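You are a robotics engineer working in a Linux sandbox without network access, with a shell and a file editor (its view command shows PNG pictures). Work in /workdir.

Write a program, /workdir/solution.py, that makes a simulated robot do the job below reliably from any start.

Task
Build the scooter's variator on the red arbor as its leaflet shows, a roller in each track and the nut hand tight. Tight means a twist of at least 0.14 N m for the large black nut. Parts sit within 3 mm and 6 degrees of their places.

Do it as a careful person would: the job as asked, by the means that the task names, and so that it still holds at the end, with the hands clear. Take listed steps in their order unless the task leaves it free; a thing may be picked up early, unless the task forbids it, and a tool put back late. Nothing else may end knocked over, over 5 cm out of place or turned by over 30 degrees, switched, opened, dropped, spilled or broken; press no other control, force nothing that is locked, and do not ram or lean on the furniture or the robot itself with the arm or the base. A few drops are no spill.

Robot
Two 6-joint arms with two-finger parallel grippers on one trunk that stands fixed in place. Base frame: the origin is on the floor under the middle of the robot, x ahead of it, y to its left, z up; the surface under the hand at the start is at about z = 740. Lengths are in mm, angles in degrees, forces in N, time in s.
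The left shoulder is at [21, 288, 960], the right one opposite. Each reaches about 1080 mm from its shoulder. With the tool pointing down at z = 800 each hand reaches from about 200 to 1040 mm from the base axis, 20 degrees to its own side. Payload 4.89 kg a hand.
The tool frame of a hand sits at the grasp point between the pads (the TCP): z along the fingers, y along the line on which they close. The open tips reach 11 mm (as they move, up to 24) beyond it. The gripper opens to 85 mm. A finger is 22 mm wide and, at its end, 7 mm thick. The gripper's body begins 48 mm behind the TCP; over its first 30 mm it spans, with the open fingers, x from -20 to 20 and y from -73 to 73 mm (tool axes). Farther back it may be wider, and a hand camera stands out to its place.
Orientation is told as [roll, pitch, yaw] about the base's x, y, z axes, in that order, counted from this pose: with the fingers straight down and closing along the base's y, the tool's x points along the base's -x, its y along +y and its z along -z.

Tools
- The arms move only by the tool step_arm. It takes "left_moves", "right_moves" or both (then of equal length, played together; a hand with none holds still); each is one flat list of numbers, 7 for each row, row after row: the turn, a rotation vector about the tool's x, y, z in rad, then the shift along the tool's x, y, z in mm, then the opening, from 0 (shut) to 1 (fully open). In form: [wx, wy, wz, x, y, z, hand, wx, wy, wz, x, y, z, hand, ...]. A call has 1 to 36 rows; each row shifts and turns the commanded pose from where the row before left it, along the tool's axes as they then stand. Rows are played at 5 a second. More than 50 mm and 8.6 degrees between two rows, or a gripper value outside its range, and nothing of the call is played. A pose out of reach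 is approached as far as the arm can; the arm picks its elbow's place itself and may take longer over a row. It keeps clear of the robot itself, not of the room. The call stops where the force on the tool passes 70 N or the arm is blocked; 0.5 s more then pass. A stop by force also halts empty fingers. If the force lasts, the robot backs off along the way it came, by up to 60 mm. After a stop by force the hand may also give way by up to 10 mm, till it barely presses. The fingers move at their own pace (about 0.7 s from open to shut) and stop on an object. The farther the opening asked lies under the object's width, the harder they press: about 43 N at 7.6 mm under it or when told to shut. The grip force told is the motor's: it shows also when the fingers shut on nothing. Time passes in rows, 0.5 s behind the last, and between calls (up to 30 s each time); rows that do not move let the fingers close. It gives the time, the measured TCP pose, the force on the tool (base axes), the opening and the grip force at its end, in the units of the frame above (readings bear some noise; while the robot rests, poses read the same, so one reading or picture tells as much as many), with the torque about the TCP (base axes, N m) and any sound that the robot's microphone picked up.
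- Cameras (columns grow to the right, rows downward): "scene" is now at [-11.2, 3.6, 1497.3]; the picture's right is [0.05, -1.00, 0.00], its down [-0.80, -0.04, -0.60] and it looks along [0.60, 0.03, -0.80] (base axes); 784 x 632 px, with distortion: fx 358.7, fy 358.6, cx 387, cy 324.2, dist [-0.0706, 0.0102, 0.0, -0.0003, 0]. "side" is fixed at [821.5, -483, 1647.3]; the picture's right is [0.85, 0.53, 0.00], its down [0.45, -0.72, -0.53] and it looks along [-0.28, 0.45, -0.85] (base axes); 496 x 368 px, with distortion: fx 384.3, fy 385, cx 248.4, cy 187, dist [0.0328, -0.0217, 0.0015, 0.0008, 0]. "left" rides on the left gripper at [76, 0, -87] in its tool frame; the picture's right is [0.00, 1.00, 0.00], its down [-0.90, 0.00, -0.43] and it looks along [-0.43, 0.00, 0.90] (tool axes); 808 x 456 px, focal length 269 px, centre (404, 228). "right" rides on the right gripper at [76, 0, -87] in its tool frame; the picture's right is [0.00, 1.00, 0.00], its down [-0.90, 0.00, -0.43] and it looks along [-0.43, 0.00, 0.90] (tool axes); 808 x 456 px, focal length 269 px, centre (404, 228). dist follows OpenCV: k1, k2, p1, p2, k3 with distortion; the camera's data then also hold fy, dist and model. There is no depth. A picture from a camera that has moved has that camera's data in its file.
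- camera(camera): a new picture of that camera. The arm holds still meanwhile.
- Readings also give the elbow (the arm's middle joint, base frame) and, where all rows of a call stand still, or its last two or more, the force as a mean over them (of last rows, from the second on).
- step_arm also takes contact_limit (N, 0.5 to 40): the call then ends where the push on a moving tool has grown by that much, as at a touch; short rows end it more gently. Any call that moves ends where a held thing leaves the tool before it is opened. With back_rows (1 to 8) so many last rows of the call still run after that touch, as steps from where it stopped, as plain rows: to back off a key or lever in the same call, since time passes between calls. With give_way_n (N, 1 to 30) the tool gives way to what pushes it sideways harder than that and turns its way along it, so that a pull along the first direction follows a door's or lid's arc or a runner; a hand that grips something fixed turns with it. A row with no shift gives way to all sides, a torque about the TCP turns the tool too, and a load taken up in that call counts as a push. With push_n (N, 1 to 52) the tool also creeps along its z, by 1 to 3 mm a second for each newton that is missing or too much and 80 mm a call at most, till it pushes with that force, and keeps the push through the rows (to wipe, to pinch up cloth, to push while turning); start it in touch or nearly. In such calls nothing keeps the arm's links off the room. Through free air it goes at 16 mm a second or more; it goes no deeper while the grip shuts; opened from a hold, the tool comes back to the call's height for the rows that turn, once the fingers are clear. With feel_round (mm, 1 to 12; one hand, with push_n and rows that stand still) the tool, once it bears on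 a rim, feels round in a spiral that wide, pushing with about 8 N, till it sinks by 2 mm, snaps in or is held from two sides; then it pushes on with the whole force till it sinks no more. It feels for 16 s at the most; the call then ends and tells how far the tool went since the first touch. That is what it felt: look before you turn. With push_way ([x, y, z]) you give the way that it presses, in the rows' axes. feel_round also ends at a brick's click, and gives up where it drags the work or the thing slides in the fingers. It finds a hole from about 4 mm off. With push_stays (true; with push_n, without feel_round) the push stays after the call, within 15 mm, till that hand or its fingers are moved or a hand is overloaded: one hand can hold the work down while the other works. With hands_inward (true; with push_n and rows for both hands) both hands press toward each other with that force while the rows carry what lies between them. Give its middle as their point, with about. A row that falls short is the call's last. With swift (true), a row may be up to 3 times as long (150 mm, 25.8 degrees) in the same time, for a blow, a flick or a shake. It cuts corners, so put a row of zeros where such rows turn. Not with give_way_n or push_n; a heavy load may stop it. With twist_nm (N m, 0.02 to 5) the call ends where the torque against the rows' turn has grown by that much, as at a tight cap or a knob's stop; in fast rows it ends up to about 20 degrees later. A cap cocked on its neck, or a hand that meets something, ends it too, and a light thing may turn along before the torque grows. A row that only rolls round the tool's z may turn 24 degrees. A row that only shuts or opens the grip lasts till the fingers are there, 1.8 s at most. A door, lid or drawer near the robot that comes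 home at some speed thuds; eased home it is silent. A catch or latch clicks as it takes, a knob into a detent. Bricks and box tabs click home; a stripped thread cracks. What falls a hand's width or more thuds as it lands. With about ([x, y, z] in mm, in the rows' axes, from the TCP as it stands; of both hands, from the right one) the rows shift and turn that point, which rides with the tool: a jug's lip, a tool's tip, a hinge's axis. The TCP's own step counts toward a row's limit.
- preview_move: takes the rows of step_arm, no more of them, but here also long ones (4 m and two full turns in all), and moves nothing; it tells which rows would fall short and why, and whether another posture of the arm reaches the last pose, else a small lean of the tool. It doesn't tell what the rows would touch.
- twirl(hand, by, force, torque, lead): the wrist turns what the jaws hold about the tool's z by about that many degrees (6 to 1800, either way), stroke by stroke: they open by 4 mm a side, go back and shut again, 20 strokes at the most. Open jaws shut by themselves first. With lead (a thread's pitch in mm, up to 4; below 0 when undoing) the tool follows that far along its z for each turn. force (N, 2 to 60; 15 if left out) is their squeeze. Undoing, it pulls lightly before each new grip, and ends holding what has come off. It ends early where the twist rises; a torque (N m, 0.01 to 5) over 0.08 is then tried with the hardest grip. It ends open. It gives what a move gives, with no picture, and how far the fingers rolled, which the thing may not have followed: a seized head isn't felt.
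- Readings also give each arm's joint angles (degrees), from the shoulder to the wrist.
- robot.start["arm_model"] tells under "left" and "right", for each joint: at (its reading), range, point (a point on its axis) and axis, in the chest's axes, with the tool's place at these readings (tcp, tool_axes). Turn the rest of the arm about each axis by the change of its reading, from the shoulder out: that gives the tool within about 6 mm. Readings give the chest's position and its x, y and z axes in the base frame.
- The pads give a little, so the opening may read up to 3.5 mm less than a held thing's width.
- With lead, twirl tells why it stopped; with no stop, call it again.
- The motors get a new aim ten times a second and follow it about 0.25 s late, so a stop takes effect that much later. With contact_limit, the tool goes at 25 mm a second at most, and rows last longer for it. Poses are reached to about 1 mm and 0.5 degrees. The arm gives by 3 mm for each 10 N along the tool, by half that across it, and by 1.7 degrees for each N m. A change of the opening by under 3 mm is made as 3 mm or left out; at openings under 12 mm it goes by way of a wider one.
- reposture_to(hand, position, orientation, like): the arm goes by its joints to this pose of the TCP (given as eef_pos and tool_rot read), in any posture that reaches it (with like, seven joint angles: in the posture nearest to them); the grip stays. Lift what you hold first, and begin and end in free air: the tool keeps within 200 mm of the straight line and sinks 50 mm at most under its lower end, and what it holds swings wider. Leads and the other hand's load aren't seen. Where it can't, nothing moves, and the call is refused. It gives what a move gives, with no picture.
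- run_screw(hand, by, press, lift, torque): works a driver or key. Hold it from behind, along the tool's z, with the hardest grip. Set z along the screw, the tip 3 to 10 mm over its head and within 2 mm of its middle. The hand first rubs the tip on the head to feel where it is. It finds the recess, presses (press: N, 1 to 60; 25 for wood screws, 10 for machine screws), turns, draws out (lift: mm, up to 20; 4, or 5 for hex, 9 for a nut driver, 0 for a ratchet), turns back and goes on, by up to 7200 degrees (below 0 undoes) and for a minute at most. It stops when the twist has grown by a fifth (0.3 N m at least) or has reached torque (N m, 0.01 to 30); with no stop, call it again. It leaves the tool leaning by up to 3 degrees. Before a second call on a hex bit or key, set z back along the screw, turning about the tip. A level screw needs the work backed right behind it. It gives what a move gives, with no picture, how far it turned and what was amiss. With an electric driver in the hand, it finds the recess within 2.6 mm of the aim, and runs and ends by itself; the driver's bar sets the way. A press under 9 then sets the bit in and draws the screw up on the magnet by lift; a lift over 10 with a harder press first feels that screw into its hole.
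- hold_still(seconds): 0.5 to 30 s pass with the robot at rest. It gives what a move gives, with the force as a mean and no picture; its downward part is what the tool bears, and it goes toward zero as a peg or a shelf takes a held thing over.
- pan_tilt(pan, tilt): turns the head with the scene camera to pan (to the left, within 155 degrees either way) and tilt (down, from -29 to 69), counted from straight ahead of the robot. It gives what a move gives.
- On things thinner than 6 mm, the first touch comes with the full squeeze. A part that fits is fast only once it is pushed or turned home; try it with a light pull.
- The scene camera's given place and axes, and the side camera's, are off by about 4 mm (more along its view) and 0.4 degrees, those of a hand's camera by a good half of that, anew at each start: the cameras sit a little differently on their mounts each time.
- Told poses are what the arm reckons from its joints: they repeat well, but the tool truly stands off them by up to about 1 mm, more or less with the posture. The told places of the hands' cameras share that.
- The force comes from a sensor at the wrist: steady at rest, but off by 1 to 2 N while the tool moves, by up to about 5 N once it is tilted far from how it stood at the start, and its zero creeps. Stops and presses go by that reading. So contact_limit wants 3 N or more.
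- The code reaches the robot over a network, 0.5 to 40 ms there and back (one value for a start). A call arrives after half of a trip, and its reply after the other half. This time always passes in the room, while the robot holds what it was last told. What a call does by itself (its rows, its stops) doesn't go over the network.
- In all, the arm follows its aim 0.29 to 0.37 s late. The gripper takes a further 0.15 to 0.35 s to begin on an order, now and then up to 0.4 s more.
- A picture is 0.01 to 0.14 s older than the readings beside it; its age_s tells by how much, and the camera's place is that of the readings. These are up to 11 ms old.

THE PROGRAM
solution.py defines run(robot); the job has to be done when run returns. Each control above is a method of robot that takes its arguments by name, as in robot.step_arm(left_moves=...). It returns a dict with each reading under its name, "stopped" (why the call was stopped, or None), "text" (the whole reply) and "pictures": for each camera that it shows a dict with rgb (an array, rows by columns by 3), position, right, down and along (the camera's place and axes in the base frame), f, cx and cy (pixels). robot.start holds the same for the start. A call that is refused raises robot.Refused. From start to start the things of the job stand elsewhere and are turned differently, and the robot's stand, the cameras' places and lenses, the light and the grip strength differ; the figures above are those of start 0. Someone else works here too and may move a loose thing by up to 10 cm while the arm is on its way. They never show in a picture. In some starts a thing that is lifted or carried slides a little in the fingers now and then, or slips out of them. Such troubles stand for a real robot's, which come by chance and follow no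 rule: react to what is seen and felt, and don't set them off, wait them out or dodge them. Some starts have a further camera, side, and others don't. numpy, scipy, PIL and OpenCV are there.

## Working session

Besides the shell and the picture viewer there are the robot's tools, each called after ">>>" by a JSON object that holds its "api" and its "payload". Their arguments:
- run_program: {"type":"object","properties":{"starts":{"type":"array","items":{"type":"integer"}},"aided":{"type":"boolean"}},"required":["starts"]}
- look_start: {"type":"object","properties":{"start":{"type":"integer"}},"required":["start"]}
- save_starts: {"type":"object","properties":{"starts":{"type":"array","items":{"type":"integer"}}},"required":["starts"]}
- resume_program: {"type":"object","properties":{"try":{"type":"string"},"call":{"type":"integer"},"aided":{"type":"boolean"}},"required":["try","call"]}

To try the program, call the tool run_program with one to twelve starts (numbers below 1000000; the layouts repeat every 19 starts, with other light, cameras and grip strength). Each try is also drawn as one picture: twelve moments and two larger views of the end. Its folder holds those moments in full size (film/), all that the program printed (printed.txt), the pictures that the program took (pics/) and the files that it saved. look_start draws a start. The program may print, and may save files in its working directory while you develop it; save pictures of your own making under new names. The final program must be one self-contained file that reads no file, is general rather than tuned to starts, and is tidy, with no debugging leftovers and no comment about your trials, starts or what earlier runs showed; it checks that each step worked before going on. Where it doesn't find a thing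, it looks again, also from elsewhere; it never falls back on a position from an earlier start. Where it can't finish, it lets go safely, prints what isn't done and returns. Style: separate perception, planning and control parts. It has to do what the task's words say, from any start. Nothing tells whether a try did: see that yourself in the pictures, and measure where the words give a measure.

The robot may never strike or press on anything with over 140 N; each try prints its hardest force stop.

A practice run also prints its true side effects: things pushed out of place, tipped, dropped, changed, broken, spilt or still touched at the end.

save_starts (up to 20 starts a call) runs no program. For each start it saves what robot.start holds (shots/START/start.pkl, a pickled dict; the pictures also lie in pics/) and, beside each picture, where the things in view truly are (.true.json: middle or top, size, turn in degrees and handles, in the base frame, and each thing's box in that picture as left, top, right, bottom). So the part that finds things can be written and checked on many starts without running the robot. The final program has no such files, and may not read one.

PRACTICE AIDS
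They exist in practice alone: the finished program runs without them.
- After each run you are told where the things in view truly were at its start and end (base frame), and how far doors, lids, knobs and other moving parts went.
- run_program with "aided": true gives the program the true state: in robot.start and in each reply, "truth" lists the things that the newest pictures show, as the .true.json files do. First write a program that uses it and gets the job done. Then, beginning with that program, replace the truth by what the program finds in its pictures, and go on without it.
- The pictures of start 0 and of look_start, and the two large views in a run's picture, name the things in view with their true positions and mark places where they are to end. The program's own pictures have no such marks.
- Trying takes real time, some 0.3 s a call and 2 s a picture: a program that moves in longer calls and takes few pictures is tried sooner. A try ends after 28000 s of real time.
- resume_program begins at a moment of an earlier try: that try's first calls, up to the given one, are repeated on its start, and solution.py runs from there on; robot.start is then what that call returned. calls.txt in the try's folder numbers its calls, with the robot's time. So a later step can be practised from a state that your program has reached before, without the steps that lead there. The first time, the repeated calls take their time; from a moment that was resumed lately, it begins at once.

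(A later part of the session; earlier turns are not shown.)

```bash
cd /workdir && cat src/g_job.py
```

```text
# =============================================================================
# Control: the job
# =============================================================================

SURVEY_HEIGHT = TABLE + 300
SURVEY_ROWS = {"left": (150, 380), "right": (-100, -320)}
ARBOR_ROOM, WORK_RADIUS = 125, 560


class Job:
    """Finds the parts and puts them on the arbor, checking each step."""

    def __init__(self, robot):
        self.hands = {side: Hand(robot, side) for side in SIDES}
        self.hand = self.hands["right"]
        self.survey = self.stack = self.board = None
        self.clutter = np.zeros(MAP_SIZE, np.float32)
        self.foreign = np.zeros(MAP_SIZE, bool)  # where bulky things stand that are not of this job
        self.surveys = 0
        self.loose = []            # the parts that lie about
        self.dead_ends = []        # spots that have proved to be no part
        self.mistaken = []         # the last places at which a large part was not found on a close look
        self.blocked = []          # grasps that met something or did not hold
        self.last_place = None     # where a missing part was last
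        self.unchecked = False     # whether the stack may have changed since it was last looked at
        self.tight = False

    # ---- what is known

    @property
    def things(self):
        return [*self.stack.things, self.board, *self.loose]

    def terrain(self, without=None):
        return Terrain([thing for thing in self.things if thing and thing is not without], self.clutter)

    @property
    def arms(self):
        return [hand.arm for hand in self.hands.values()]

    def missing(self, shapes=LEAFLET):
        return [shape for shape in shapes
                if sum(thing.shape is shape for thing in self.loose + self.stack.things) < LEAFLET[shape].count]

    # ---- getting about

    def travel(self, goal, opening=None):
        hand = self.hand
        width = max(hand.width, opening or 0)
        way = route(hand.arm, self.terrain(), hand.aim, goal, width, hand.hold)
        if opening is not None and hand.aim[2] < way[0][2] - 1:
            hand.follow(way[:1])
            way = way[1:]
        hand.opening = hand.opening if opening is None else opening
        hand.follow(way)

    def park(self):
        hand = self.hand
        rest = make_pose([430, 520 * hand.arm.outward, TABLE + 360])
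        if apart(hand.aim, rest) > 5:
            if self.stack:
                self.travel(rest)
            else:
                hand.move(at_height(hand.aim, max(hand.aim[2], SURVEY_HEIGHT)))
                hand.move(rest, 42)

    def use(self, side):
        """Makes a hand the working one, with the other out of its way."""
        if side != self.hand.side:
            self.park()
            self.hand = self.hands[side]
        return self.hand

    def look_round(self, point, count=2):
        """Close pictures of a point from several sides, by the working hand unless the other sees it better."""
        terrain, views = self.terrain(), []
        plans = {side: viewpoints(hand.arm, terrain, point, hand.aim, count) for side, hand in self.hands.items()}
        hand = self.use(min(SIDES, key=lambda side: plans[side][1] + 0.6 * (side != self.hand.side)))
        for pose in plans[hand.side][0]:
            self.travel(pose, opening=85)
            views.append(hand.look())
        return views

    # ---- finding things

    def survey_table(self):
        """Pictures of the whole table from high above, each time from somewhat other places."""
        dx, dy, yaw = [(0, 0, 0), (-70, 60, 20), (-35, -70, -20), (-100, 0, 0)][self.surveys % 4]
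        views = []
        for side in sorted(SIDES, key=lambda s: s != self.hand.side):
            hand, own = self.use(side), []
            for k, y in enumerate(SURVEY_ROWS[side][::-1]):
                for x in (480, 660, 840)[::1 - 2 * k]:
                    pose = make_pose([x + dx, y + dy, SURVEY_HEIGHT], yaw)
                    if self.stack and not own:
                        self.travel(pose, opening=85)
                    hand.opening = 85
                    hand.move(pose, 42)
                    own.append(hand.look())
            if not self.stack:
                hand.mount = mount_from_pads(own[:3])
                for view in own:
                    view.remount(hand.mount)
            views.append((hand, own))
        self.survey = Survey([view for _, own in views for view in own])
        self.surveys += 1
        for hand, own in views:
            hand.wood_hue = float(np.median([view.wood_hue for view in own]))

    def find_fixtures(self):
        """Finds the arbor and the roller board, and measures the arbor and the camera of each hand."""
        for _ in range(4):
            self.survey_table()
            arbor = self.survey.arbor()
            self.board = self.survey.board()
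            if arbor and self.board:
                break
        else:
            raise GiveUp("the arbor or the roller board was not found")
        self.stack = Stack({side: arbor for side in SIDES})
        self.last_place = arbor.place
        self.add_large_parts()
        for side in sorted(SIDES, key=lambda s: s != self.hand.side):
            hand, views = self.use(side), []
            for yaw in (-110, 0, 110):
                self.travel(hand.arm.unwound([make_pose(arbor.point(0, 0, ARBOR.height + 26), yaw)])[0], opening=85)
                views.append(hand.look())
            rough = located(ARBOR, views, arbor.place, TABLE, 8)
            hand.mount, self.stack.arbors[side] = mount_and_arbor(views, hand.mount, rough)
        if apart(*(arbor.place for arbor in self.stack.arbors.values())) > 3:
            raise GiveUp("the two hands do not agree on where the arbor is")

    def credible(self, thing):
        """Whether a fit of a large part is good enough for the place where it lies."""
        doubtful = self.foreign[cells(thing.place)] or any(apart(thing.place, place) < 8 for place in self.mistaken)
        return thing.support > (0.55 if doubtful else 0.25) and apart(thing.place, self.stack.arbor.place) < WORK_RADIUS

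    def add_large_parts(self):
        fits = self.survey.large_parts(self.missing(LARGE), self.things)
        for shape in self.missing(LARGE):
            if self.surveys > 1:
                fits.append(self.survey.fallen_part(shape, self.things, self.last_place))
            found = best_of([t for t in fits if t.shape is shape and self.credible(t)], 0)
            self.loose += [found] if found else []
        self.clutter = self.survey.clutter(self.things)
        if not self.foreign.any() and not self.missing(LARGE):
            self.foreign = depth_within(self.clutter < TABLE + 60) < 25

    def examine(self, place, shapes, without=None):
        """Looks closely at a place for one of the shapes."""
        levels = self.terrain(without).levels(place)
        views = self.look_round(np.array([place[0], place[1], max(levels) + 8]))
        covers = [thing for thing in self.things
                  if thing is not without and thing.shape is not BOARD and apart(thing.place, place) < 130]
        if not views:
            return None
        return (recognised(shapes, views, place, levels, covers, former=without)
                or propped(shapes if without else self.missing(shapes), views, place, levels, covers))

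    def add_small_parts(self, patience=8):
        """Looks at the survey's spots, the most promising first, till no small part is missing."""
        pegs = [self.board.point(*peg) for peg in PEGS]
        spots = [s for s in self.survey.small_spots(self.things) if apart(s.place, self.stack.arbor.place) < WORK_RADIUS]
        if self.missing((SHIM, WASHER)):
            spots = [spot for spot in spots if all(apart(spot.place, peg) > 20 for peg in pegs)]
            spots += [Spot(peg[:2], np.array(HUES[WASHER]), 4.0) for peg in pegs]
        while patience and (wanted := self.missing(HUES)):
            spot = max((s for s in spots if any(s.hue_gap(shape) < 0.7 for shape in wanted)),
                       key=lambda s: self.promise(s, wanted), default=None)
            if spot is None:
                break
            spots.remove(spot)
            self.dead_ends.append(spot.place)
            on_peg = any(apart(spot.place, peg) < 1 for peg in pegs)
            thing = self.examine(spot.place, (SHIM, WASHER) if on_peg else [s for s in HUES if spot.hue_gap(s) < 0.7])
            if thing and thing.shape in wanted and all(apart(thing.place, t.place) > 10 for t in self.loose):
                self.dead_ends.pop()
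                self.loose.append(thing)
                spots = [s for s in spots if apart(s.place, thing.place) > 14]
            else:
                patience -= 1
        if not self.missing(HUES):
            self.dead_ends += [s.place for s in spots if not self.failures_at(s.place)]
        self.clutter = self.survey.clutter(self.things)

    def promise(self, spot, wanted):
        return (spot.merit - 2.5 * min(spot.hue_gap(shape) for shape in wanted)
                - apart(spot.place, self.last_place) / 500 - apart(spot.place, self.hand.aim) / 1000
                - 1.5 * self.failures_at(spot.place))

    def failures_at(self, place):
        return sum(apart(place, other) < 12 for other in self.dead_ends)

    def search(self):
        self.survey_table()
        self.add_large_parts()
        self.add_small_parts()

    def take_stock(self):
        """Finds all the parts before any is covered by the stack."""
        if self.surveys == 1:
            self.add_small_parts(patience=4)
            if self.missing():
                self.search()

    def inspected(self, thing):
        """Measures a loose part anew."""
        found = self.examine(thing.place, [thing.shape], without=thing)
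        self.loose.remove(thing)
        if found is None or self.stack.has(found):
            if thing.shape in LARGE:
                self.mistaken = [*self.mistaken[-1:], thing.place]
            else:
                self.last_place = thing.place
            raise Setback(f"the {thing.shape.name} is not where it was")
        self.loose.append(found.plain())
        return self.loose[-1]

    # ---- taking and putting down

    def untried(self, grasps):
        """The grasps unlike any that has failed, those of the working hand being preferred."""
        def fresh(g):
            return all(apart(g.pose, b.pose) > 6 or np.abs(wrap(g.pose[3:] - b.pose[3:])).max() > 16
                       or abs(g.width - b.width) > 2 for b in self.blocked)
        return sorted(filter(fresh, grasps), key=lambda g: g.cost + 0.7 * (g.side != self.hand.side))

    def take_hold(self, grasp):
        """Closes the fingers; if they meet the corners of a faceted part, it takes that by its flats instead."""
        hand, step = self.hand, LEAFLET[grasp.thing.shape]
        held = hand.pinch(grasp.width, step.squeeze, grasp.press)
        if held and abs(grasp.thing.seen_from(hand.pose).axes[2, 2]) > 0.98:
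            first, angle = hand.aim, off_flats(hand.width, step.flats)
            poses = np.array([rolled(grasp.pose, by) for by in (-angle, angle)])
            costs = hand.arm.strain(poses) + self.terrain(grasp.thing).crowding(hand.arm, poses, grasp.opening, grasp.width)
            for cost, by in sorted(zip(costs, (-angle, angle))):
                if hand.width > step.flats + 0.7 and np.isfinite(cost):
                    hand.set_fingers(grasp.opening)
                    hand.move(rolled(first, by))
                    held = hand.pinch(grasp.width, step.squeeze, 0)
        return held

    def pick(self, grasp):
        hand, thing = self.use(grasp.side), grasp.thing
        self.travel(shifted(grasp.pose, 42 * UP), opening=grasp.opening)
        covers = [t for t in self.things if t is not thing and t.shape is not BOARD and apart(t.place, thing.place) < 130]
        now = refined(thing, [hand.look()], [0.7, 0.7, 0.1, 0.1, 0.1, 1], covers=covers, reaches=(2, 1.5))
        if now.support < 0.3:
            self.blocked.append(grasp)
            raise Setback(f"the {thing.shape.name} is not to be seen under the hand")
        goal = shifted(grasp.pose, now.place - thing.place)
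        hand.line_up(at_height(goal, hand.aim[2]))
        if hand.feel_down(goal[2]) > 2.5 or not self.take_hold(grasp):
            hand.set_fingers(grasp.opening)
            hand.rise(40)
            self.blocked.append(grasp)
            raise Miss(f"the fingers did not get hold of the {thing.shape.name}")
        view = hand.first_view = hand.look()
        twist = 0 if thing.shape is PLATE else view.pose[3] - goal[3]
        hand.hold = in_fingers(replace(now, axes=thing.axes), view, twist).seen_from(view.pose)
        self.loose.remove(thing)
        self.last_place = thing.place
        hand.rise(thing.shape.height if thing.foot > TABLE + 30 else 20)

    def check_hold(self):
        """Looks at the carried part; tells how far it has slid and swung in the fingers."""
        hand = self.hand
        view, before = hand.look(), hand.hold
        hand.hold = still_in_fingers(hand.held, view, hand.first_view).seen_from(view.pose)
        return float(np.linalg.norm(hand.hold.place - before.place)), slant(hand.hold.axes[:, 2] @ before.axes)

    def put_down(self, flip=0.0):
        """Sets the held part on a free place of the table."""
        hand = self.hand
        attitude = flipped(hand.held, hand.pose[3], flip)
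        places = free_places(self.survey, self.things, self.clutter, hand.aim)
        for way_up in (attitude.settled(), attitude):
            goal = table_pose(hand.arm, self.terrain(), places, hand.hold, way_up, hand.held_width)
            if goal is not None:
                break
        else:
            raise GiveUp(f"there is no room to put the {hand.hold.shape.name} down")
        self.last_place = goal
        self.travel(shifted(goal, 22 * UP))
        hand.feel_down(goal[2] - 3, step=2.0, limit=3.5)
        self.loose.append(hand.held)
        hand.let_go(14)
        hand.rise(35)
        return self.loose[-1]

    def move_aside(self, thing):
        """Brings a small part, just measured, to a free place and, if it can, upright."""
        grasps = self.untried(moving_grasps(thing, self.arms, self.terrain(thing)))
        if not grasps:
            self.blocked.clear()
            raise Setback(f"there is no way to take the {thing.shape.name}")
        self.pick(grasps[0])
        return self.put_down(grasps[0].flip)

    def stroke(self, thing, start, goal, yaws, opening):
        """Brings a hand over the first pose of a straight way close to a thing; gives that pose."""
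        found = easiest_stroke(self.arms, self.terrain(thing), start, goal, yaws, opening)
        if found is None:
            raise Setback(f"there is no room for the hand at the {thing.shape.name}")
        self.use(found[0])
        self.travel(shifted(found[1], 15 * UP), opening=opening)
        self.hand.set_fingers(opening)
        return found[1]

    def slide(self, thing, to, spin=0.0):
        """Slides and turns a flat thing under the shut finger tips, and measures it anew."""
        z = to[2] + thing.shape.height + tip_reach(0)
        start = self.stroke(thing, make_pose([*thing.place[:2], z]), make_pose([*to[:2], z], spin), ANY_YAW, 0)
        hand, by = self.hand, np.array([*(to - thing.place)[:2], 0, spin, 0, 0])
        hand.feel_down(start[2] - 5, step=1.5, limit=3)
        pressed = shifted(hand.aim, -2 * UP)
        hand.follow([pressed, *straight(pressed, pressed + by, 7)], contact_limit=20)
        hand.rise(25)
        self.loose.remove(thing)
        self.loose.append(replace(thing, place=thing.place + by[:3]))
        return self.inspected(self.loose[-1])

    def feel_for_edge(self, thing, edge, outward):
        """The pose at which the open fingers only just go down past an edge."""
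        over = make_pose(edge + 12 * outward + (tip_reach(40) + 3) * UP, bearing(outward))
        over = self.stroke(thing, over, over, (0, 180), 40)
        hand, on_top, past = self.hand, -16.0, 16.0
        while past - on_top > 0.6:
            middle = (on_top + past) / 2
            hand.line_up(shifted(over, middle * outward + 2 * UP))
            on_top, past = (middle, past) if hand.feel_down(over[2] - 8, step=1.5, limit=3) > 2.5 else (on_top, middle)
            hand.move(at_height(hand.aim, over[2] + 2))
        if max(past, -on_top) == 16:
            self.search()
            raise Setback("an edge is not where it seemed to be")
        return hand.side, shifted(over, (past + 0.6) * outward - 6 * UP)

    def take_over_edge(self, thing):
        """Slides a thin ring half way over an edge of what it lies on, and picks it up by its overhanging sides."""
        on_board = thing.foot > TABLE + 5
        edges = carried(BOARD_EDGES, self.board.axes, self.board.point(0, 0, 0)) if on_board else self.survey.table_edges()
        found = sliding_way(thing, self.arms, self.terrain(thing), enclosed(edges) if on_board else self.survey.table, edges)
        if found is None:
            raise Setback(f"there is no way to slide the {thing.shape.name} to an edge")
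        corners, edge, outward = found
        for corner in corners:
            thing = self.slide(thing, corner)
        side, pose = self.feel_for_edge(thing, edge, outward)
        for _ in range(8):
            thing = self.slide(thing, at_height(pose, edge[2])[:3] - 14 * outward, spin=25)
            with suppress(Miss):
                return self.pick(Grasp(thing, side, pose, LEAFLET[thing.shape].flats, 40, 0))
        raise Setback(f"the {thing.shape.name} could not be taken at the edge")

    def small_parts_near(self, place, within, without=None):
        near = [t for t in self.loose if t.shape not in LARGE and t is not without and apart(t.place, place) < within]
        return sorted(near, key=lambda t: apart(t.place, place))

    def clear_arbor(self):
        """Takes away the small parts that the pulley face would cover or put out of reach."""
        while near := [t for t in self.small_parts_near(self.stack.arbor.place, ARBOR_ROOM)
                       if t.shape in (SLIDE, SLEEVE, NUT) or apart(t.place, self.stack.arbor.place) < 90]:
            self.move_aside(self.inspected(near[-1]))

    def take(self, shape):
        """Picks up a part so that it can go on the arbor, first making room or setting it upright."""
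        for _ in range(3):
            if any(thing.shape is shape for thing in self.loose):
                break
            self.search()
        else:
            raise GiveUp(f"no {shape.name} was found")
        thing = min((t for t in self.loose if t.shape is shape), key=lambda t: apart(t.place, self.stack.arbor.place))
        for _ in range(6):
            thing = self.inspected(thing)
            on_top = self.small_parts_near(thing.place, shape.radius) if shape in LARGE else []
            grasps = self.untried(mounting_grasps(thing, self.arms, self.terrain(thing)))
            grasp = next((g for g in grasps if seat_pose(self.hands[g.side].arm, thing.seen_from(g.pose),
                                                         self.stack.free_seats(shape, g.side))), None)
            if on_top:
                self.move_aside(self.inspected(on_top[0]))
            elif shape is SHIM and thing.lean < 8 and thing.foot < TABLE + 14:
                return self.take_over_edge(thing)
            elif grasp and (grasp.cost < 6 or shape not in TUMBLING):
                return self.pick(grasp)
            elif shape in (FACE, CUP, PLATE):
                self.blocked.clear()
                raise Setback(f"there is no way to take the {shape.name}")
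            else:
                thing = self.move_aside(thing)
        raise Setback(f"the {shape.name} could not be set ready")

    # ---- building

    def over_seat(self):
        """The held part's seat, the pose at which it is let go, and the one from which it is lowered."""
        hand = self.hand
        shape, tip = hand.hold.shape, self.stack.arbors[hand.side].point(0, 0, ARBOR.height)
        found = seat_pose(hand.arm, hand.hold, self.stack.free_seats(shape, hand.side))
        if found is None:
            raise Setback(f"the {shape.name} cannot be brought to its seat as it is held")
        goal, seat = found
        above = 24 if shape in (ROLLER, SLIDE) else tip[2] + 8 - seat.foot
        return seat, at_height(goal, max(goal[2] + LEAFLET[shape].drop, tip[2] - 46)), shifted(goal, above * UP)

    def lower_in(self, seat, goal):
        """Feels the held part down to its depth, trying round about wherever it catches."""
        hand, step = self.hand, LEAFLET[seat.shape]
        centre, least, nudges = goal, np.inf, []
        pace = 2.0 if seat.shape in (ROLLER, SLIDE, PLATE, NUT) else 3.5
        go_aside = hand.line_up if seat.shape in (ROLLER, SLIDE) else hand.move
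        while (short := hand.feel_down(goal[2], pace)) > step.enough:
            if short < least - 4:
                centre, least, nudges = hand.aim, short, list(step.nudges)
            if not nudges:
                raise Setback(f"the {seat.shape.name} does not go in")
            x, y, yaw = nudges.pop(0)
            hand.move(at_height(hand.aim, centre[2] + 4))
            go_aside(shifted(centre, turn("z", seat.yaw) @ [x, y, 4]) + [0, 0, 0, yaw, 0, 0])

    def screw_nut_on(self):
        for _ in range(4):
            if TWIST_REACHED in self.hand.twirl(900, force=20, torque=HAND_TIGHT, lead=THREAD_PITCH):
                self.tight = True
                return

    def screw_nut_off(self, nut):
        """Takes a nut that sits badly off the thread again."""
        hand = self.hand
        grasps = mounting_grasps(replace(nut, axes=turn("z", nut.yaw)), [hand.arm], self.terrain(nut))
        if not grasps:
            raise GiveUp("the nut sits badly and is out of reach")
        self.tight, self.unchecked = False, True
        self.travel(shifted(grasps[0].pose, 30 * UP), opening=grasps[0].opening)
        hand.feel_down(grasps[0].pose[2])
        self.loose.remove(nut)
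        if any(CAME_OFF in hand.twirl(-900, force=20, torque=1.0, lead=-THREAD_PITCH) for _ in range(4)):
            hand.pinch(LEAFLET[NUT].width, LEAFLET[NUT].squeeze, 0)
            hand.hold = grasps[0].thing.seen_from(grasps[0].pose)
        hand.rise(30)

    def put_in(self):
        """Brings the held part to its seat and lets it go there."""
        hand = self.hand
        shape, self.unchecked = hand.hold.shape, True
        self.last_place = self.stack.arbor.place
        self.travel(self.over_seat()[2])
        slid, swung = self.check_hold()
        if slid > 4 or swung > 6:
            raise Setback(f"the {shape.name} has slid in the fingers")
        seat, goal, above = self.over_seat()
        hand.line_up(above)
        try:
            self.lower_in(seat, goal)
            if shape is NUT:
                self.screw_nut_on()
            else:
                hand.let_go(5.5 if shape is ROLLER else 8 if shape is SLIDE else 11)
        finally:
            hand.move(at_height(hand.aim, above[2] + 5), 12)

    def note_fall(self, shape):
        """Notes where a part fell; if a large one may hang on the post, it looks for that from a safe height."""
        self.last_place = self.hand.pose
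        if shape in self.missing(LARGE) and apart(self.last_place, self.stack.arbor.place) < 90:
            views = self.look_round(self.stack.arbor.point(0, 0, ARBOR.height + shape.height - 20), 3)
            if caught := caught_on_post(self.stack, shape, views):
                self.loose.append(caught)
                self.unchecked = False

    def check_stack(self, shape):
        """Looks which seats of a kind of part are taken; if a part is amiss, it looks again from all sides."""
        middle = self.stack.arbor.point(0, 0, LEAFLET[shape].foot + 10)
        elsewhere = [t for t in self.loose if t.shape is not shape or t.foot < TABLE + 45]
        for count in (2, 4):
            views = self.look_round(middle, count)
            astray = read_stack(self.stack, shape, views, self.hand.side)
            self.loose = list(elsewhere)
            if sum(t.shape is shape for t in self.things) == LEAFLET[shape].count and not astray:
                break
        else:
            stray = best_of([t for t in (*astray, stray_on_stack(self.stack, shape, views, self.hand.side)) if t], 0)
            if stray and self.missing([shape]):
                self.loose.append(stray)
        self.unchecked = False

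    def do_step(self, shape):
        """Puts all parts of one kind on the arbor; after a setback it looks again and goes on from there."""
        setbacks, fallen = 0, False
        while True:
            try:
                if self.hand.hold:
                    self.put_down()
                if fallen:
                    self.note_fall(shape)
                    fallen = False
                if self.unchecked:
                    self.check_stack(shape)
                if len(self.stack.parts[shape]) == LEAFLET[shape].count:
                    return
                if shape is PLATE and setbacks:
                    self.unchecked = True
                    self.do_step(ROLLER)
                if shape is FACE:
                    self.take_stock()
                    self.clear_arbor()
                if shape is NUT and (on_thread := self.small_parts_near(self.stack.arbor.place, 5)):
                    self.screw_nut_off(on_thread[0])
                else:
                    self.take(shape)
                    self.put_in()
            except Setback as why:
                setbacks, fallen = setbacks + 1, fallen or isinstance(why, Fall)
                if setbacks > 7 + LEAFLET[shape].count:
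                    raise GiveUp(str(why)) from why

    def build(self):
        self.park()
        self.hand = self.hands["left"]
        self.find_fixtures()
        for shape in LEAFLET:
            self.do_step(shape)

    def finish(self):
        """Puts down what is still held, and takes the hands away."""
        for action in (lambda: self.hand.hold and self.put_down(), self.park):
            try:
                action()
            except (Setback, GiveUp) as why:
                print("While clearing up:", why)

    def undone(self):
        left = [shape.name for shape, step in LEAFLET.items()
                if not self.stack or len(self.stack.parts[shape]) < step.count]
        return left + ([] if self.tight else ["tightening the nut"])


def run(robot):
    job = Job(robot)
    try:
        job.build()
    except (GiveUp, Setback, robot.Refused) as why:
        print("Stopped:", why)
    job.finish()
    print("Not done: " + ", ".join(job.undone()) if job.undone() else "The variator is built and its nut is hand tight.")
```

```bash
cd /workdir && cat src/e_plan.py
```

```text
# =============================================================================
# Planning: the leaflet, and how each part is held and put in
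# =============================================================================

def spiral(*radii):
    return [(*(r * heading(a))[:2], 0) for r in radii for a in (0, 180, 90, 270, 45, 225, 135, 315)]


ANY_YAW = tuple(range(0, 360, 10))
BY_SIXTHS = tuple(range(0, 360, 60))
SIDEWAYS = [(0, y * s, 0) for y in (1.2, 2.4) for s in (1, -1)]
ROUND_RIB = [(x, y, 0) for x, y in ((-1, 0), (1, 0), (0, 1), (0, -1), (-1, 1.3), (-1, -1.3), (1, 1), (1, -1))]
ROUND_POST = spiral(1.2, 2.4)
NOTCH_SEARCH = [(0, 0, a) for a in (4, -4, 8, -8, 13, -13)] + ROUND_POST


@dataclass(frozen=True)
class Step:
    """One picture of the leaflet."""
    count: int            # how many of the part go on
    foot: float           # the height of its seat over the table
    tips: float           # how far over its foot the finger tips hold it
    width: float          # its width there
    yaws: tuple           # the hand's yaws against the part's that give this hold
    enough: float         # how far short of its depth it may be let go
    nudges: list          # where to try when it catches: along the seat's x and y, and in yaw
    drop: float = 0.0     # how far over its seat it is let go
    squeeze: float = 8.0
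    leeway: float = 1.0   # how much higher the tips may hold it
    flats: float = np.inf  # if it has eight facets there, its width across them


LEAFLET = {
    FACE: Step(1, 36.0, 28.0, 29.5, ANY_YAW, 12, ROUND_POST, squeeze=10, flats=28.6),
    SHIM: Step(1, 70.0, -2.5, 29.8, ANY_YAW, 12, ROUND_POST, drop=3, squeeze=5.5, leeway=4.5, flats=28.6),
    SLEEVE: Step(1, 72.0, 12.0, 22.6, ANY_YAW, 12, ROUND_POST, leeway=4, flats=22.2),
    CUP: Step(1, 71.4, 22.0, 35.6, BY_SIXTHS, 8, ROUND_POST),
    ROLLER: Step(6, 82.0, 9.5, 14.0, (0, 180), 1.6, SIDEWAYS, drop=3),
    PLATE: Step(1, 101.2, 4.5, 26.3, ANY_YAW, 2.5, NOTCH_SEARCH, flats=24.8),
    SLIDE: Step(3, 96.2, 9.5, 19.0, (0, 180), 2.5, ROUND_RIB),
    GEAR: Step(1, 112.6, 2.5, 55.5, ANY_YAW, 6, ROUND_POST),
    WASHER: Step(1, 122.6, -2.0, 26.2, ANY_YAW, 8, ROUND_POST, drop=3, squeeze=5.5, leeway=4.5, flats=25.0),
    NUT: Step(1, 125.7, 3.0, 19.0, BY_SIXTHS, 4, spiral(1.0, 2.0), drop=8.6, leeway=2),
}
LARGE = (FACE, CUP, PLATE, GEAR)
TUMBLING = (SLEEVE, ROLLER, SLIDE, NUT)
THREAD_PITCH, HAND_TIGHT = 1.75, 0.28


class Stack:
    """The arbor, as each hand has measured it, and the parts that are on it."""

    def __init__(self, arbors):
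        self.arbors = arbors
        self.parts = {shape: [] for shape in LEAFLET}

    @property
    def arbor(self):
        return self.arbors["left"]

    @property
    def things(self):
        return [self.arbor, *(thing for things in self.parts.values() for thing in things)]

    def has(self, thing):
        """Whether a thing takes up the room of one of its kind that is in its seat."""
        return any(np.linalg.norm(thing.place - other.place) < 14 for other in self.parts[thing.shape])

    def seats(self, shape, side):
        """All places of a kind of part, taken or not."""
        base, rest = self.arbors[side].point(0, 0, 0), shape.rests[0]
        z = base[2] + LEAFLET[shape].foot + rest.height
        if shape in (ROLLER, SLIDE):
            carrier, radius, angles = (CUP, 30.5, TRACKS) if shape is ROLLER else (PLATE, 43.1, RIBS)
            carrier = self.parts[carrier][0]
            return [Thing(shape, np.array([*(carrier.place + radius * heading(carrier.yaw + a))[:2], z]),
                          turn("z", carrier.yaw + a) @ rest.axes) for a in angles]
        yaw = self.parts[CUP][0].yaw if shape is PLATE else self.arbor.yaw + 180
        return [Thing(shape, np.array([*base[:2], z]), turn("z", yaw))]

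    def free_seats(self, shape, side):
        return [seat for seat in self.seats(shape, side)
                if all(apart(seat.place, thing.place) > 10 for thing in self.parts[shape])]


# =============================================================================
# Planning: reach and clearance
# =============================================================================

class Arm:
    """Where an arm's wrist lies for poses of its tool, and how well it reaches them."""

    def __init__(self, start, side):
        model, chest = start["arm_model"][side], np.array(start["chest axes"])
        points = np.array([*model["point"], model["tcp"]]) @ chest + start["chest position"]
        axes = np.array(model["axis"]) @ chest
        wrist = points[6] + axes[6] * ((points[5] - points[6]) @ axes[6])
        self.side, self.outward = side, 1 if side == "left" else -1
        self.pivot = points[0]
        self.span = sum(np.linalg.norm(np.cross(points[b] - points[a], axes[1])) for a, b in ((1, 3), (3, 4)))
        self.offset = (wrist - self.pivot) @ axes[1]
        self.link = abs((wrist - points[4]) @ axes[5])
        self.hand = np.linalg.norm(wrist - points[7])
        self.unreached = []

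    def posture(self, poses):
        """For each pose: the three joints of the wrist, the arm's bearing and the hand's twist against it."""
        axes = tool_axes(poses)
        wrist = poses[:, :3] - self.hand * axes[..., 2]
        away = (wrist - self.pivot)[:, :2]
        facing = bearing(away) - np.degrees(np.arcsin(np.clip(self.offset / np.linalg.norm(away, axis=1), -1, 1)))
        across = heading(facing + 90)
        ahead = unit(np.cross(axes[..., 2], across))
        twist = np.degrees(np.arctan2(-(axes[..., 0] * np.cross(ahead, axes[..., 2])).sum(axis=1),
                                      -(axes[..., 0] * ahead).sum(axis=1)))
        bend = wrist - self.link * ahead
        return np.stack([wrist, bend, bend - self.offset * across], axis=1), facing, twist

    def unwound(self, poses):
        """The poses, each with that count of its yaw which the wrist can turn to."""
        poses = np.array(poses, float)
        _, facing, twist = self.posture(poses)
        poses[:, 3] = facing + twist + wrap(poses[:, 3] - facing - twist)
        return poses

    def reaches(self, poses):
        stretch = np.linalg.norm(self.posture(poses)[0][:, 2] - self.pivot, axis=1)
        return (stretch > 160) & (stretch < self.span - 12)

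    def strain(self, poses):
        """A cost for each pose, endless if it is out of reach or too far on the other arm's side."""
        joints, _, twist = self.posture(poses)
        crossing = np.maximum(-self.outward * poses[:, 1],
                              -self.outward * joints[:, 0, 1] + np.maximum(330 - joints[:, 0, 0], 0))
        within = (np.abs(twist) < 164) & self.reaches(poses) & (crossing < 270)
        failures = sum((np.abs(poses - pose) < [40, 40, 100, 25, 25, 25]).all(axis=1) for pose in self.unreached)
        return np.where(within, (twist / 130) ** 2 + np.maximum(crossing, 0) / 150 + 8 * failures, np.inf)


@lru_cache
def hand_points(*widths):
    """Points on the finger pads, and on the rest of the hand with its camera, in the tool frame."""
    def filled(box, step):
        return box_corners(*(np.linspace(a, b, int(abs(b - a) / step) + 2) for a, b in box))

    boxes = [gripper_boxes(width) for width in widths]
    pads = [filled(box, 7) for b in boxes for box in (b[0], b[3])]
    rest = [filled(box, 16) for b in boxes for box in (b[1], b[2], b[4], b[5])]
    rest += [filled(((22, 97), (-15, 15), (-115, -83)), 16), filled(((-22, 22), (-45, 45), (-100, -48)), 22)]
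    rest += [circle(38, z, 14)[:, :3] for z in (-100, -135, -170, -205)]
    return np.vstack(pads), np.vstack(rest)


class Terrain:
    """Height maps of the table: one of the known things, and one with all else that may stand there."""

    def __init__(self, things, clutter):
        self.known = np.max([np.full(MAP_SIZE, TABLE, np.float32), *(thing.relief for thing in things)], axis=0)
        self.all = np.maximum(self.known, clutter).astype(np.float32)
        self.unsure = widened(clutter.astype(np.float32), 110) > TABLE + 70
        self.maps = {}

    def lack(self, poses, points, margin, wary, floor=TABLE):
        """How far each pose must rise for its points (in the tool or the base frame) to keep a margin to the sides."""
        if (margin, wary) not in self.maps:
            self.maps[margin, wary] = widened(self.all if wary else self.known, margin)
        if points.ndim == 2:
            points = poses[:, None, :3] + points @ np.swapaxes(tool_axes(poses), 1, 2)
        return (np.maximum(self.maps[margin, wary][cells(points)], floor) - points[..., 2]).max(axis=1)

    def wrist_lack(self, arm, poses, wary):
        return self.lack(poses, arm.posture(poses)[0] - 62 * UP, 56, wary)

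    def headroom_lack(self, arm, poses, width, load=None, floor=TABLE):
        """How far each pose must rise to pass well clear of everything, with its load."""
        points = np.vstack([*hand_points(round(width)), *([load.shape.hull @ load.axes.T + load.place] if load else [])])
        lack = np.maximum(self.lack(poses, points, 12, True, floor) + 14, self.wrist_lack(arm, poses, True))
        return np.minimum(lack, TABLE + 300 - poses[:, 2])

    def crowding(self, arm, poses, opening, width):
        """A cost for gripping at each pose, endless if the hand would touch a known thing."""
        pads, rest = hand_points(round(opening), round(width))
        touches = ((self.lack(poses, pads, 2, False) > 0) | (self.lack(poses, rest, 4, False) > -2)
                   | (self.wrist_lack(arm, poses, False) > 0))
        cost = (1.5 * (self.lack(poses, pads, 4, False) > 0) + 0.7 * (self.lack(poses, pads, 8, False) > 0)
                + 1.0 * (self.lack(poses, rest, 12, False) > 0))
        for lack in (self.lack(poses, pads, 4, True), self.lack(poses, rest, 8, True), self.wrist_lack(arm, poses, True)):
            cost = cost + np.maximum(lack, 0) / 12
        return np.where(touches, np.inf, cost)

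    def levels(self, place):
        """The heights on which something near a place may rest."""
        heights = np.sort(self.known[np.linalg.norm(MAP - place[:2], axis=-1) < 9])
        groups = np.split(heights, np.flatnonzero(np.diff(heights) > 1.8) + 1)
        return [float(np.median(g)) for g in groups if len(g) > 0.15 * len(heights)]

    def in_sight(self, eyes, point, from_distance):
        """Whether each eye sees a point, leaving aside what is close to that point."""
        rays = unit(eyes - point)
        samples = point + rays[:, None] * np.arange(from_distance, 130, 3.0)[:, None]
        return (self.known[cells(samples)] < samples[..., 2]).all(axis=1)


def straight(start, goal, step):
    """The poses of a straight move, one for each row."""
    way = goal - start
    count = int(max(1, np.ceil(np.linalg.norm(way[:3]) / step), np.ceil(np.abs(way[3:]).sum() / 8)))
    return [start + way * (k + 1) / count for k in range(count)]


def hop(arm, terrain, start, goal, width, load):
    """A way that passes over whatever lies between or may have been put there, slow near tall unknown things.

    A load is carried no higher than that takes.
    """
    fine = np.array([start, *straight(start, goal, 8)])
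    if load:
        fine[1:-1, 2] = min(start[2], goal[2])
    step = 18 if terrain.unsure[cells(fine[fine[:, 2] < TABLE + 220])].any() else 30 if load else 42
    floor = TABLE + (apart(start, goal) > 30) * (31 if load else 45)
    needed = fine[:, 2] + np.maximum(terrain.headroom_lack(arm, fine, width, load, floor), 0)
    along = np.linspace(0, max(apart(start, goal), 1), len(fine))
    fine[:, 2] = (needed - (1.5 if load else 0.8) * np.maximum(np.abs(along[:, None] - along) - step, 0)).max(axis=1)
    way = [start]
    for k, pose in enumerate(fine):
        if k in (0, len(fine) - 1) or len(straight(way[-1], fine[k + 1], step)) > 1:
            way += straight(way[-1], pose, step)
    return way[1:] + straight(way[-1], goal, step)


def route(arm, terrain, start, goal, width, load):
    """The way to a goal: over what lies between or, if that is tall, round it on the robot's side."""
    def effort(way):
        poses = np.array([start, *way])
        return np.linalg.norm(np.diff(poses[:, :3], axis=0), axis=1).sum() + 500 * (~arm.reaches(poses)).sum()

    ways = [hop(arm, terrain, start, goal, width, load)]
    if max(pose[2] for pose in ways[0]) > max(start[2], goal[2], TABLE + 170) + 10 or effort(ways[0]) > 1000:
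        for x in (780, 700, 620):
            corners = np.array([make_pose([min(p[0], x), p[1], max(p[2], TABLE + 100)], *p[3:]) for p in (start, goal)])
            corners[:, 2] += np.maximum(terrain.headroom_lack(arm, corners, width, load), 0)
            ways.append([pose for a, b in zip([start, *corners], [*corners, goal])
                         for pose in hop(arm, terrain, a, b, width, load)])
    return min(ways, key=effort)


def viewpoints(arm, terrain, point, now, count=2):
    """Poses from which the hand camera sees a point closely, from different sides, and their mean cost."""
    poses = arm.unwound([make_pose(point + 58 * turn("ZY", yaw, pitch) @ UP, yaw, pitch)
                         for pitch in (0, 25) for yaw in range(0, 360, 15)])
    rise = np.maximum(terrain.headroom_lack(arm, poses, 85), 0)
    poses[:, 2] += rise
    eyes = poses[:, :3] + tool_axes(poses) @ [76, 0, -87]
    cost = rise / 25 + poses[:, 4] / 5 + 0.5 * arm.strain(poses) + 6 * ~terrain.in_sight(eyes, point, 14)
    chosen, total = [], 0.0
    for _ in range(count):
        best = np.argmin(cost + np.abs(poses[:, 3] - (chosen[-1] if chosen else now)[3]) / 300)
        total += min(cost[best], 30)
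        if np.isfinite(cost[best]):
            chosen.append(poses[best])
            cost = cost + 8 * (np.abs(wrap(poses[:, 3] - poses[best, 3])) < 88)
    return chosen, total / count


# =============================================================================
# Planning: grasps
# =============================================================================

@dataclass
class Grasp:
    """A way to take a thing."""
    thing: Thing
    side: str
    pose: np.ndarray
    width: float
    opening: float
    cost: float
    flip: float = 0.0     # the turn that it gets if it is only put elsewhere
    press: float = 0.0    # how much deeper the hand then aims, to keep its tips on what a thin ring lies on


def poses_for(arm, hold, seat, period):
    """The poses that bring a held thing to a seat, turned by any multiple of a period (0: anyhow)."""
    turns = Rotation.from_euler("z", np.arange(0, 360, max(period, 10))[:, None], degrees=True).as_matrix()
    axes = turns @ seat.axes @ hold.axes.T
    angles = Rotation.from_matrix(axes @ TOOL_DOWN).as_euler("ZYX", degrees=True)
    return arm.unwound(np.hstack([seat.place - axes @ hold.place, angles]))


def seat_pose(arm, hold, seats):
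    """The easiest pose that brings a held part to one of the seats, and that seat; or None."""
    period = 0 if hold.shape in (GEAR, NUT) else hold.shape.rests[0].period
    options = [(cost, pose, seat) for seat in seats for poses in [poses_for(arm, hold, seat, period)]
               for cost, pose in zip(arm.strain(poses), poses) if np.isfinite(cost)]
    return min(options, key=lambda o: o[0])[1:] if options else None


def mounting_grasps(thing, arms, terrain):
    """The grasps with which a part can go straight on the arbor, best first."""
    step, grasps = LEAFLET[thing.shape], []
    if thing.lean > (7 if thing.shape in TUMBLING else 35):
        return grasps
    frame, thin = thing.axes @ thing.shape.rests[0].axes.T, step.tips < 0
    tcp = thing.place + frame[:, 2] * (step.tips - thing.shape.rests[0].height + tip_reach(step.width))
    angles = Rotation.from_matrix([frame @ turn("z", yaw) for yaw in step.yaws]).as_euler("ZYX", degrees=True)
    for arm, (slack, cost) in product(arms, ((10 if thing.shape is CUP or thin else 14, 0), (8, 1.2))):
        poses = arm.unwound([make_pose(tcp, *a) for a in angles])
        pads = hand_points(round(step.width + slack), round(step.width))[0]
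        rise = np.clip(terrain.lack(poses, pads, 2, False) + 0.3, 0, step.leeway)
        poses[:, 2] += rise
        costs = cost + rise / 2 + arm.strain(poses) + terrain.crowding(arm, poses, step.width + slack, step.width)
        grasps += [Grasp(thing, arm.side, pose, step.width, step.width + slack, c, press=thin * r)
                   for pose, c, r in zip(poses, costs, rise) if np.isfinite(c)]
    return sorted(grasps, key=lambda g: g.cost)


def off_flats(width, flats):
    """The angle by which fingers stand off two of a part's eight facets, from the width that they measure."""
    return 22.5 - float(np.degrees(np.arccos(min(max(width / flats, 1) * np.cos(np.radians(22.5)), 1))))


def flipped(thing, yaw, flip):
    return thing.moved(np.array([0, 0, 0, 0, flip, 0]), turn("z", yaw))


def moving_grasps(thing, arms, terrain):
    """The grasps with which a small part can be put elsewhere, and on the way set upright; best first."""
    grasps, thin = [], LEAFLET[thing.shape].tips < 0
    period = 90 if thing.shape is SLIDE or abs(thing.axes[2, 2]) < 0.9 else 60 if thing.shape is NUT else 15
    for angle in range(0, 360, 15):
        yaw, square = thing.yaw + angle, angle % period == 0
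        width = float(np.ptp(thing.edges @ heading(yaw + 90)))
        skew = abs(np.sin(2 * np.arccos(np.clip(thing.axes[:, 2] @ heading(yaw + 90), -1, 1)))) + (not square)
        holds = [(pitch, 0, aside, abs(pitch) / 25 + abs(aside) / 2 + 12 * (thing.lean > 45))
                 for pitch, aside in product((0, -20, 20, -35, 35, 50), (0, -2, 2, -5, 5, -8, 8))]
        holds += [(pitch, flip, 0, 0 if flipped(thing, yaw, flip).lean < 30 else 6) for pitch, flip in ((-35, 90), (55, -90))
                  if square and flipped(thing, yaw, flip).lean < thing.lean - 45]
        deepest = [moving_pose(thing, width, yaw, *hold[:3]) for hold in holds]
        for arm, (slack, more) in product(arms, ((14, 0), (8, 1.2))):
            poses = arm.unwound(deepest)
            pads = hand_points(round(width + slack), round(width))[0]
            poses[:, 2] += np.maximum(terrain.lack(poses, pads, 2, False) + (0.3 if thin else 1), 0)
            bite = tip_reach(width) - np.array([thing.seen_from(pose).place[2] for pose in poses])
            under_middle = thing.place[2] - poses[:, 2] - (pads @ tool_axes(poses)[:, 2].T).min(axis=0)
            shallow = np.maximum(0.8 - under_middle, 0)
            costs = (more + 6 * skew + (3 - bite) / 2 + 4 * (shallow > 0) + 2 * shallow + arm.strain(poses)
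                     + terrain.crowding(arm, poses, width + slack, width))
            costs[(bite < -4) | (shallow > 4)] = np.inf
            grasps += [Grasp(thing, arm.side, pose, width, width + slack, cost + hold[3], hold[1], 2.5 * (thin or short > 0))
                       for pose, cost, hold, short in zip(poses, costs, holds, shallow) if np.isfinite(cost)]
    return sorted(grasps, key=lambda g: g.cost)


def moving_pose(thing, width, yaw, pitch, flip, aside):
    """The pose for a deep hold with which the thing, once flipped, still reaches lower than the fingers."""
    pose = make_pose(thing.place, yaw, pitch)
    pose = shifted(pose, tool_axes(pose) @ [aside, 0, 3 - tip_reach(width)])
    if not flip:
        return pose
    new_up = -np.sign(flip) * heading(yaw)
    pads = pose[:3] + hand_points(round(width))[0] @ tool_axes(pose).T
    return shifted(pose, new_up * max((thing.edges @ new_up).min() - (pads @ new_up).min(), 0))


def table_pose(arm, terrain, places, hold, attitude, width):
    """The easiest pose that sets a held thing on the table at one of the places, in a given attitude.

    A thing that is left lying gets its top toward the robot, from where it can be set upright.
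    """
    options = []
    for rank, place in enumerate(places):
        seat = replace(attitude, place=np.array([*place, TABLE + attitude.place[2] - attitude.foot]))
        poses = poses_for(arm, hold, seat, 0)
        costs = 0.3 * rank + arm.strain(poses) + terrain.crowding(arm, poses + [0, 0, 4, 0, 0, 0], width + 14, width)
        costs += 2 * (hold.shape in ONE_WAY_UP) * (tool_axes(poses) @ hold.axes[:, 2])[:, 0]
        options += [(cost, pose) for cost, pose in zip(costs, poses) if np.isfinite(cost)]
    return min(options, key=lambda o: o[0])[1] if options else None


def free_places(survey, things, clutter, near):
    """Other places on the bare table with room for a slanted hand round them, away from the arbor; the best first."""
    room = depth_within(survey.bare & ~footprint(things))
    wrist_room = np.minimum(depth_within(clutter < TABLE + 100), MAP[..., 0] - 180)
    arbor = next(thing for thing in things if thing.shape is ARBOR)
    from_arbor, way = (np.linalg.norm(MAP - place[:2], axis=-1) for place in (arbor.place, near))
    fair = (room > 35) & (wrist_room > 130) & (from_arbor > 150) & (way > 50) & (np.abs(MAP) < [850, 480]).all(axis=-1)
    merit = fair * (200 + np.minimum(room, 75) + np.minimum(wrist_room, 250) / 4 - way / 8)
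    places = []
    while len(places) < 8 and merit.max() > 0:
        places.append(MAP[np.unravel_index(merit.argmax(), MAP_SIZE)])
        merit[np.linalg.norm(MAP - places[-1], axis=-1) < 70] = 0
    return places


# =============================================================================
# Planning: sliding a ring that is too thin to be pinched off a bare top
# =============================================================================

def sliding_way(thing, arms, terrain, top, edges):
    """The corners of a way to near one of the edges of a top, with the point and outward direction of that edge."""
    here, outward = cells(thing.place), np.cross(edges[:, 3:], UP)
    room, depth = depth_within(terrain.all < edges[0, 2] + 1), depth_within(top)
    close = np.linalg.norm(MAP - thing.place[:2], axis=-1) < 40
    free = (room > np.where(close, min(room[here] - 2, 19), 19)) & (depth > np.where(close, min(depth[here] - 2, 9), 9))
    reached, steps = np.zeros(MAP_SIZE, np.uint8), np.zeros(MAP_SIZE, np.int16)
    reached[here] = 1
    for _ in range(600):
        steps += 1 - reached
        reached = widened(reached, CELL) & free
    ends = edges[:, :3] - 32 * outward
    poses = [make_pose(point + 12 * way + 30 * UP, bearing(way)) for point, way in zip(edges[:, :3], outward)]
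    costs = np.min([arm.strain(p) + terrain.crowding(arm, p, 40, 28)
                    for arm in arms for p in (np.array(poses), np.array(poses) + [0, 0, 0, 180, 0, 0])], axis=0)
    costs[(steps[cells(ends)] == 600) | (depth[cells(ends)] < 28) | (room[cells(edges)] < 28)] = np.inf
    best = np.argmin(costs + steps[cells(ends)] / 50)
    if not np.isfinite(costs[best]):
        return None
    corners = [ends[best]]
    while steps[cells(corners[0])] > 3 and len(corners) < 12:
        rays = corners[0] + heading(np.arange(360.0))[:, None] * np.arange(2, 240, 1.5)[:, None]
        in_sight = rays[np.logical_and.accumulate(free[cells(rays)], axis=1)]
        corners.insert(0, in_sight[steps[cells(in_sight)].argmin()])
    return corners[1:], edges[best, :3], outward[best]


def easiest_stroke(arms, terrain, start, goal, yaws, opening):
    """The arm, and the first pose, with which a hand keeps clearest on a straight way at one of the yaws; or None."""
    options = []
    for arm, yaw in product(arms, yaws):
        poses = arm.unwound(np.array([start, *straight(start, goal, 10)]) + [0, 0, 0, yaw, 0, 0])
        options.append(((arm.strain(poses) + terrain.crowding(arm, poses, opening, opening)).max(), arm.side, poses[0]))
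    cost, side, pose = min(options, key=lambda o: o[0])
    return (side, pose) if np.isfinite(cost) else None
```

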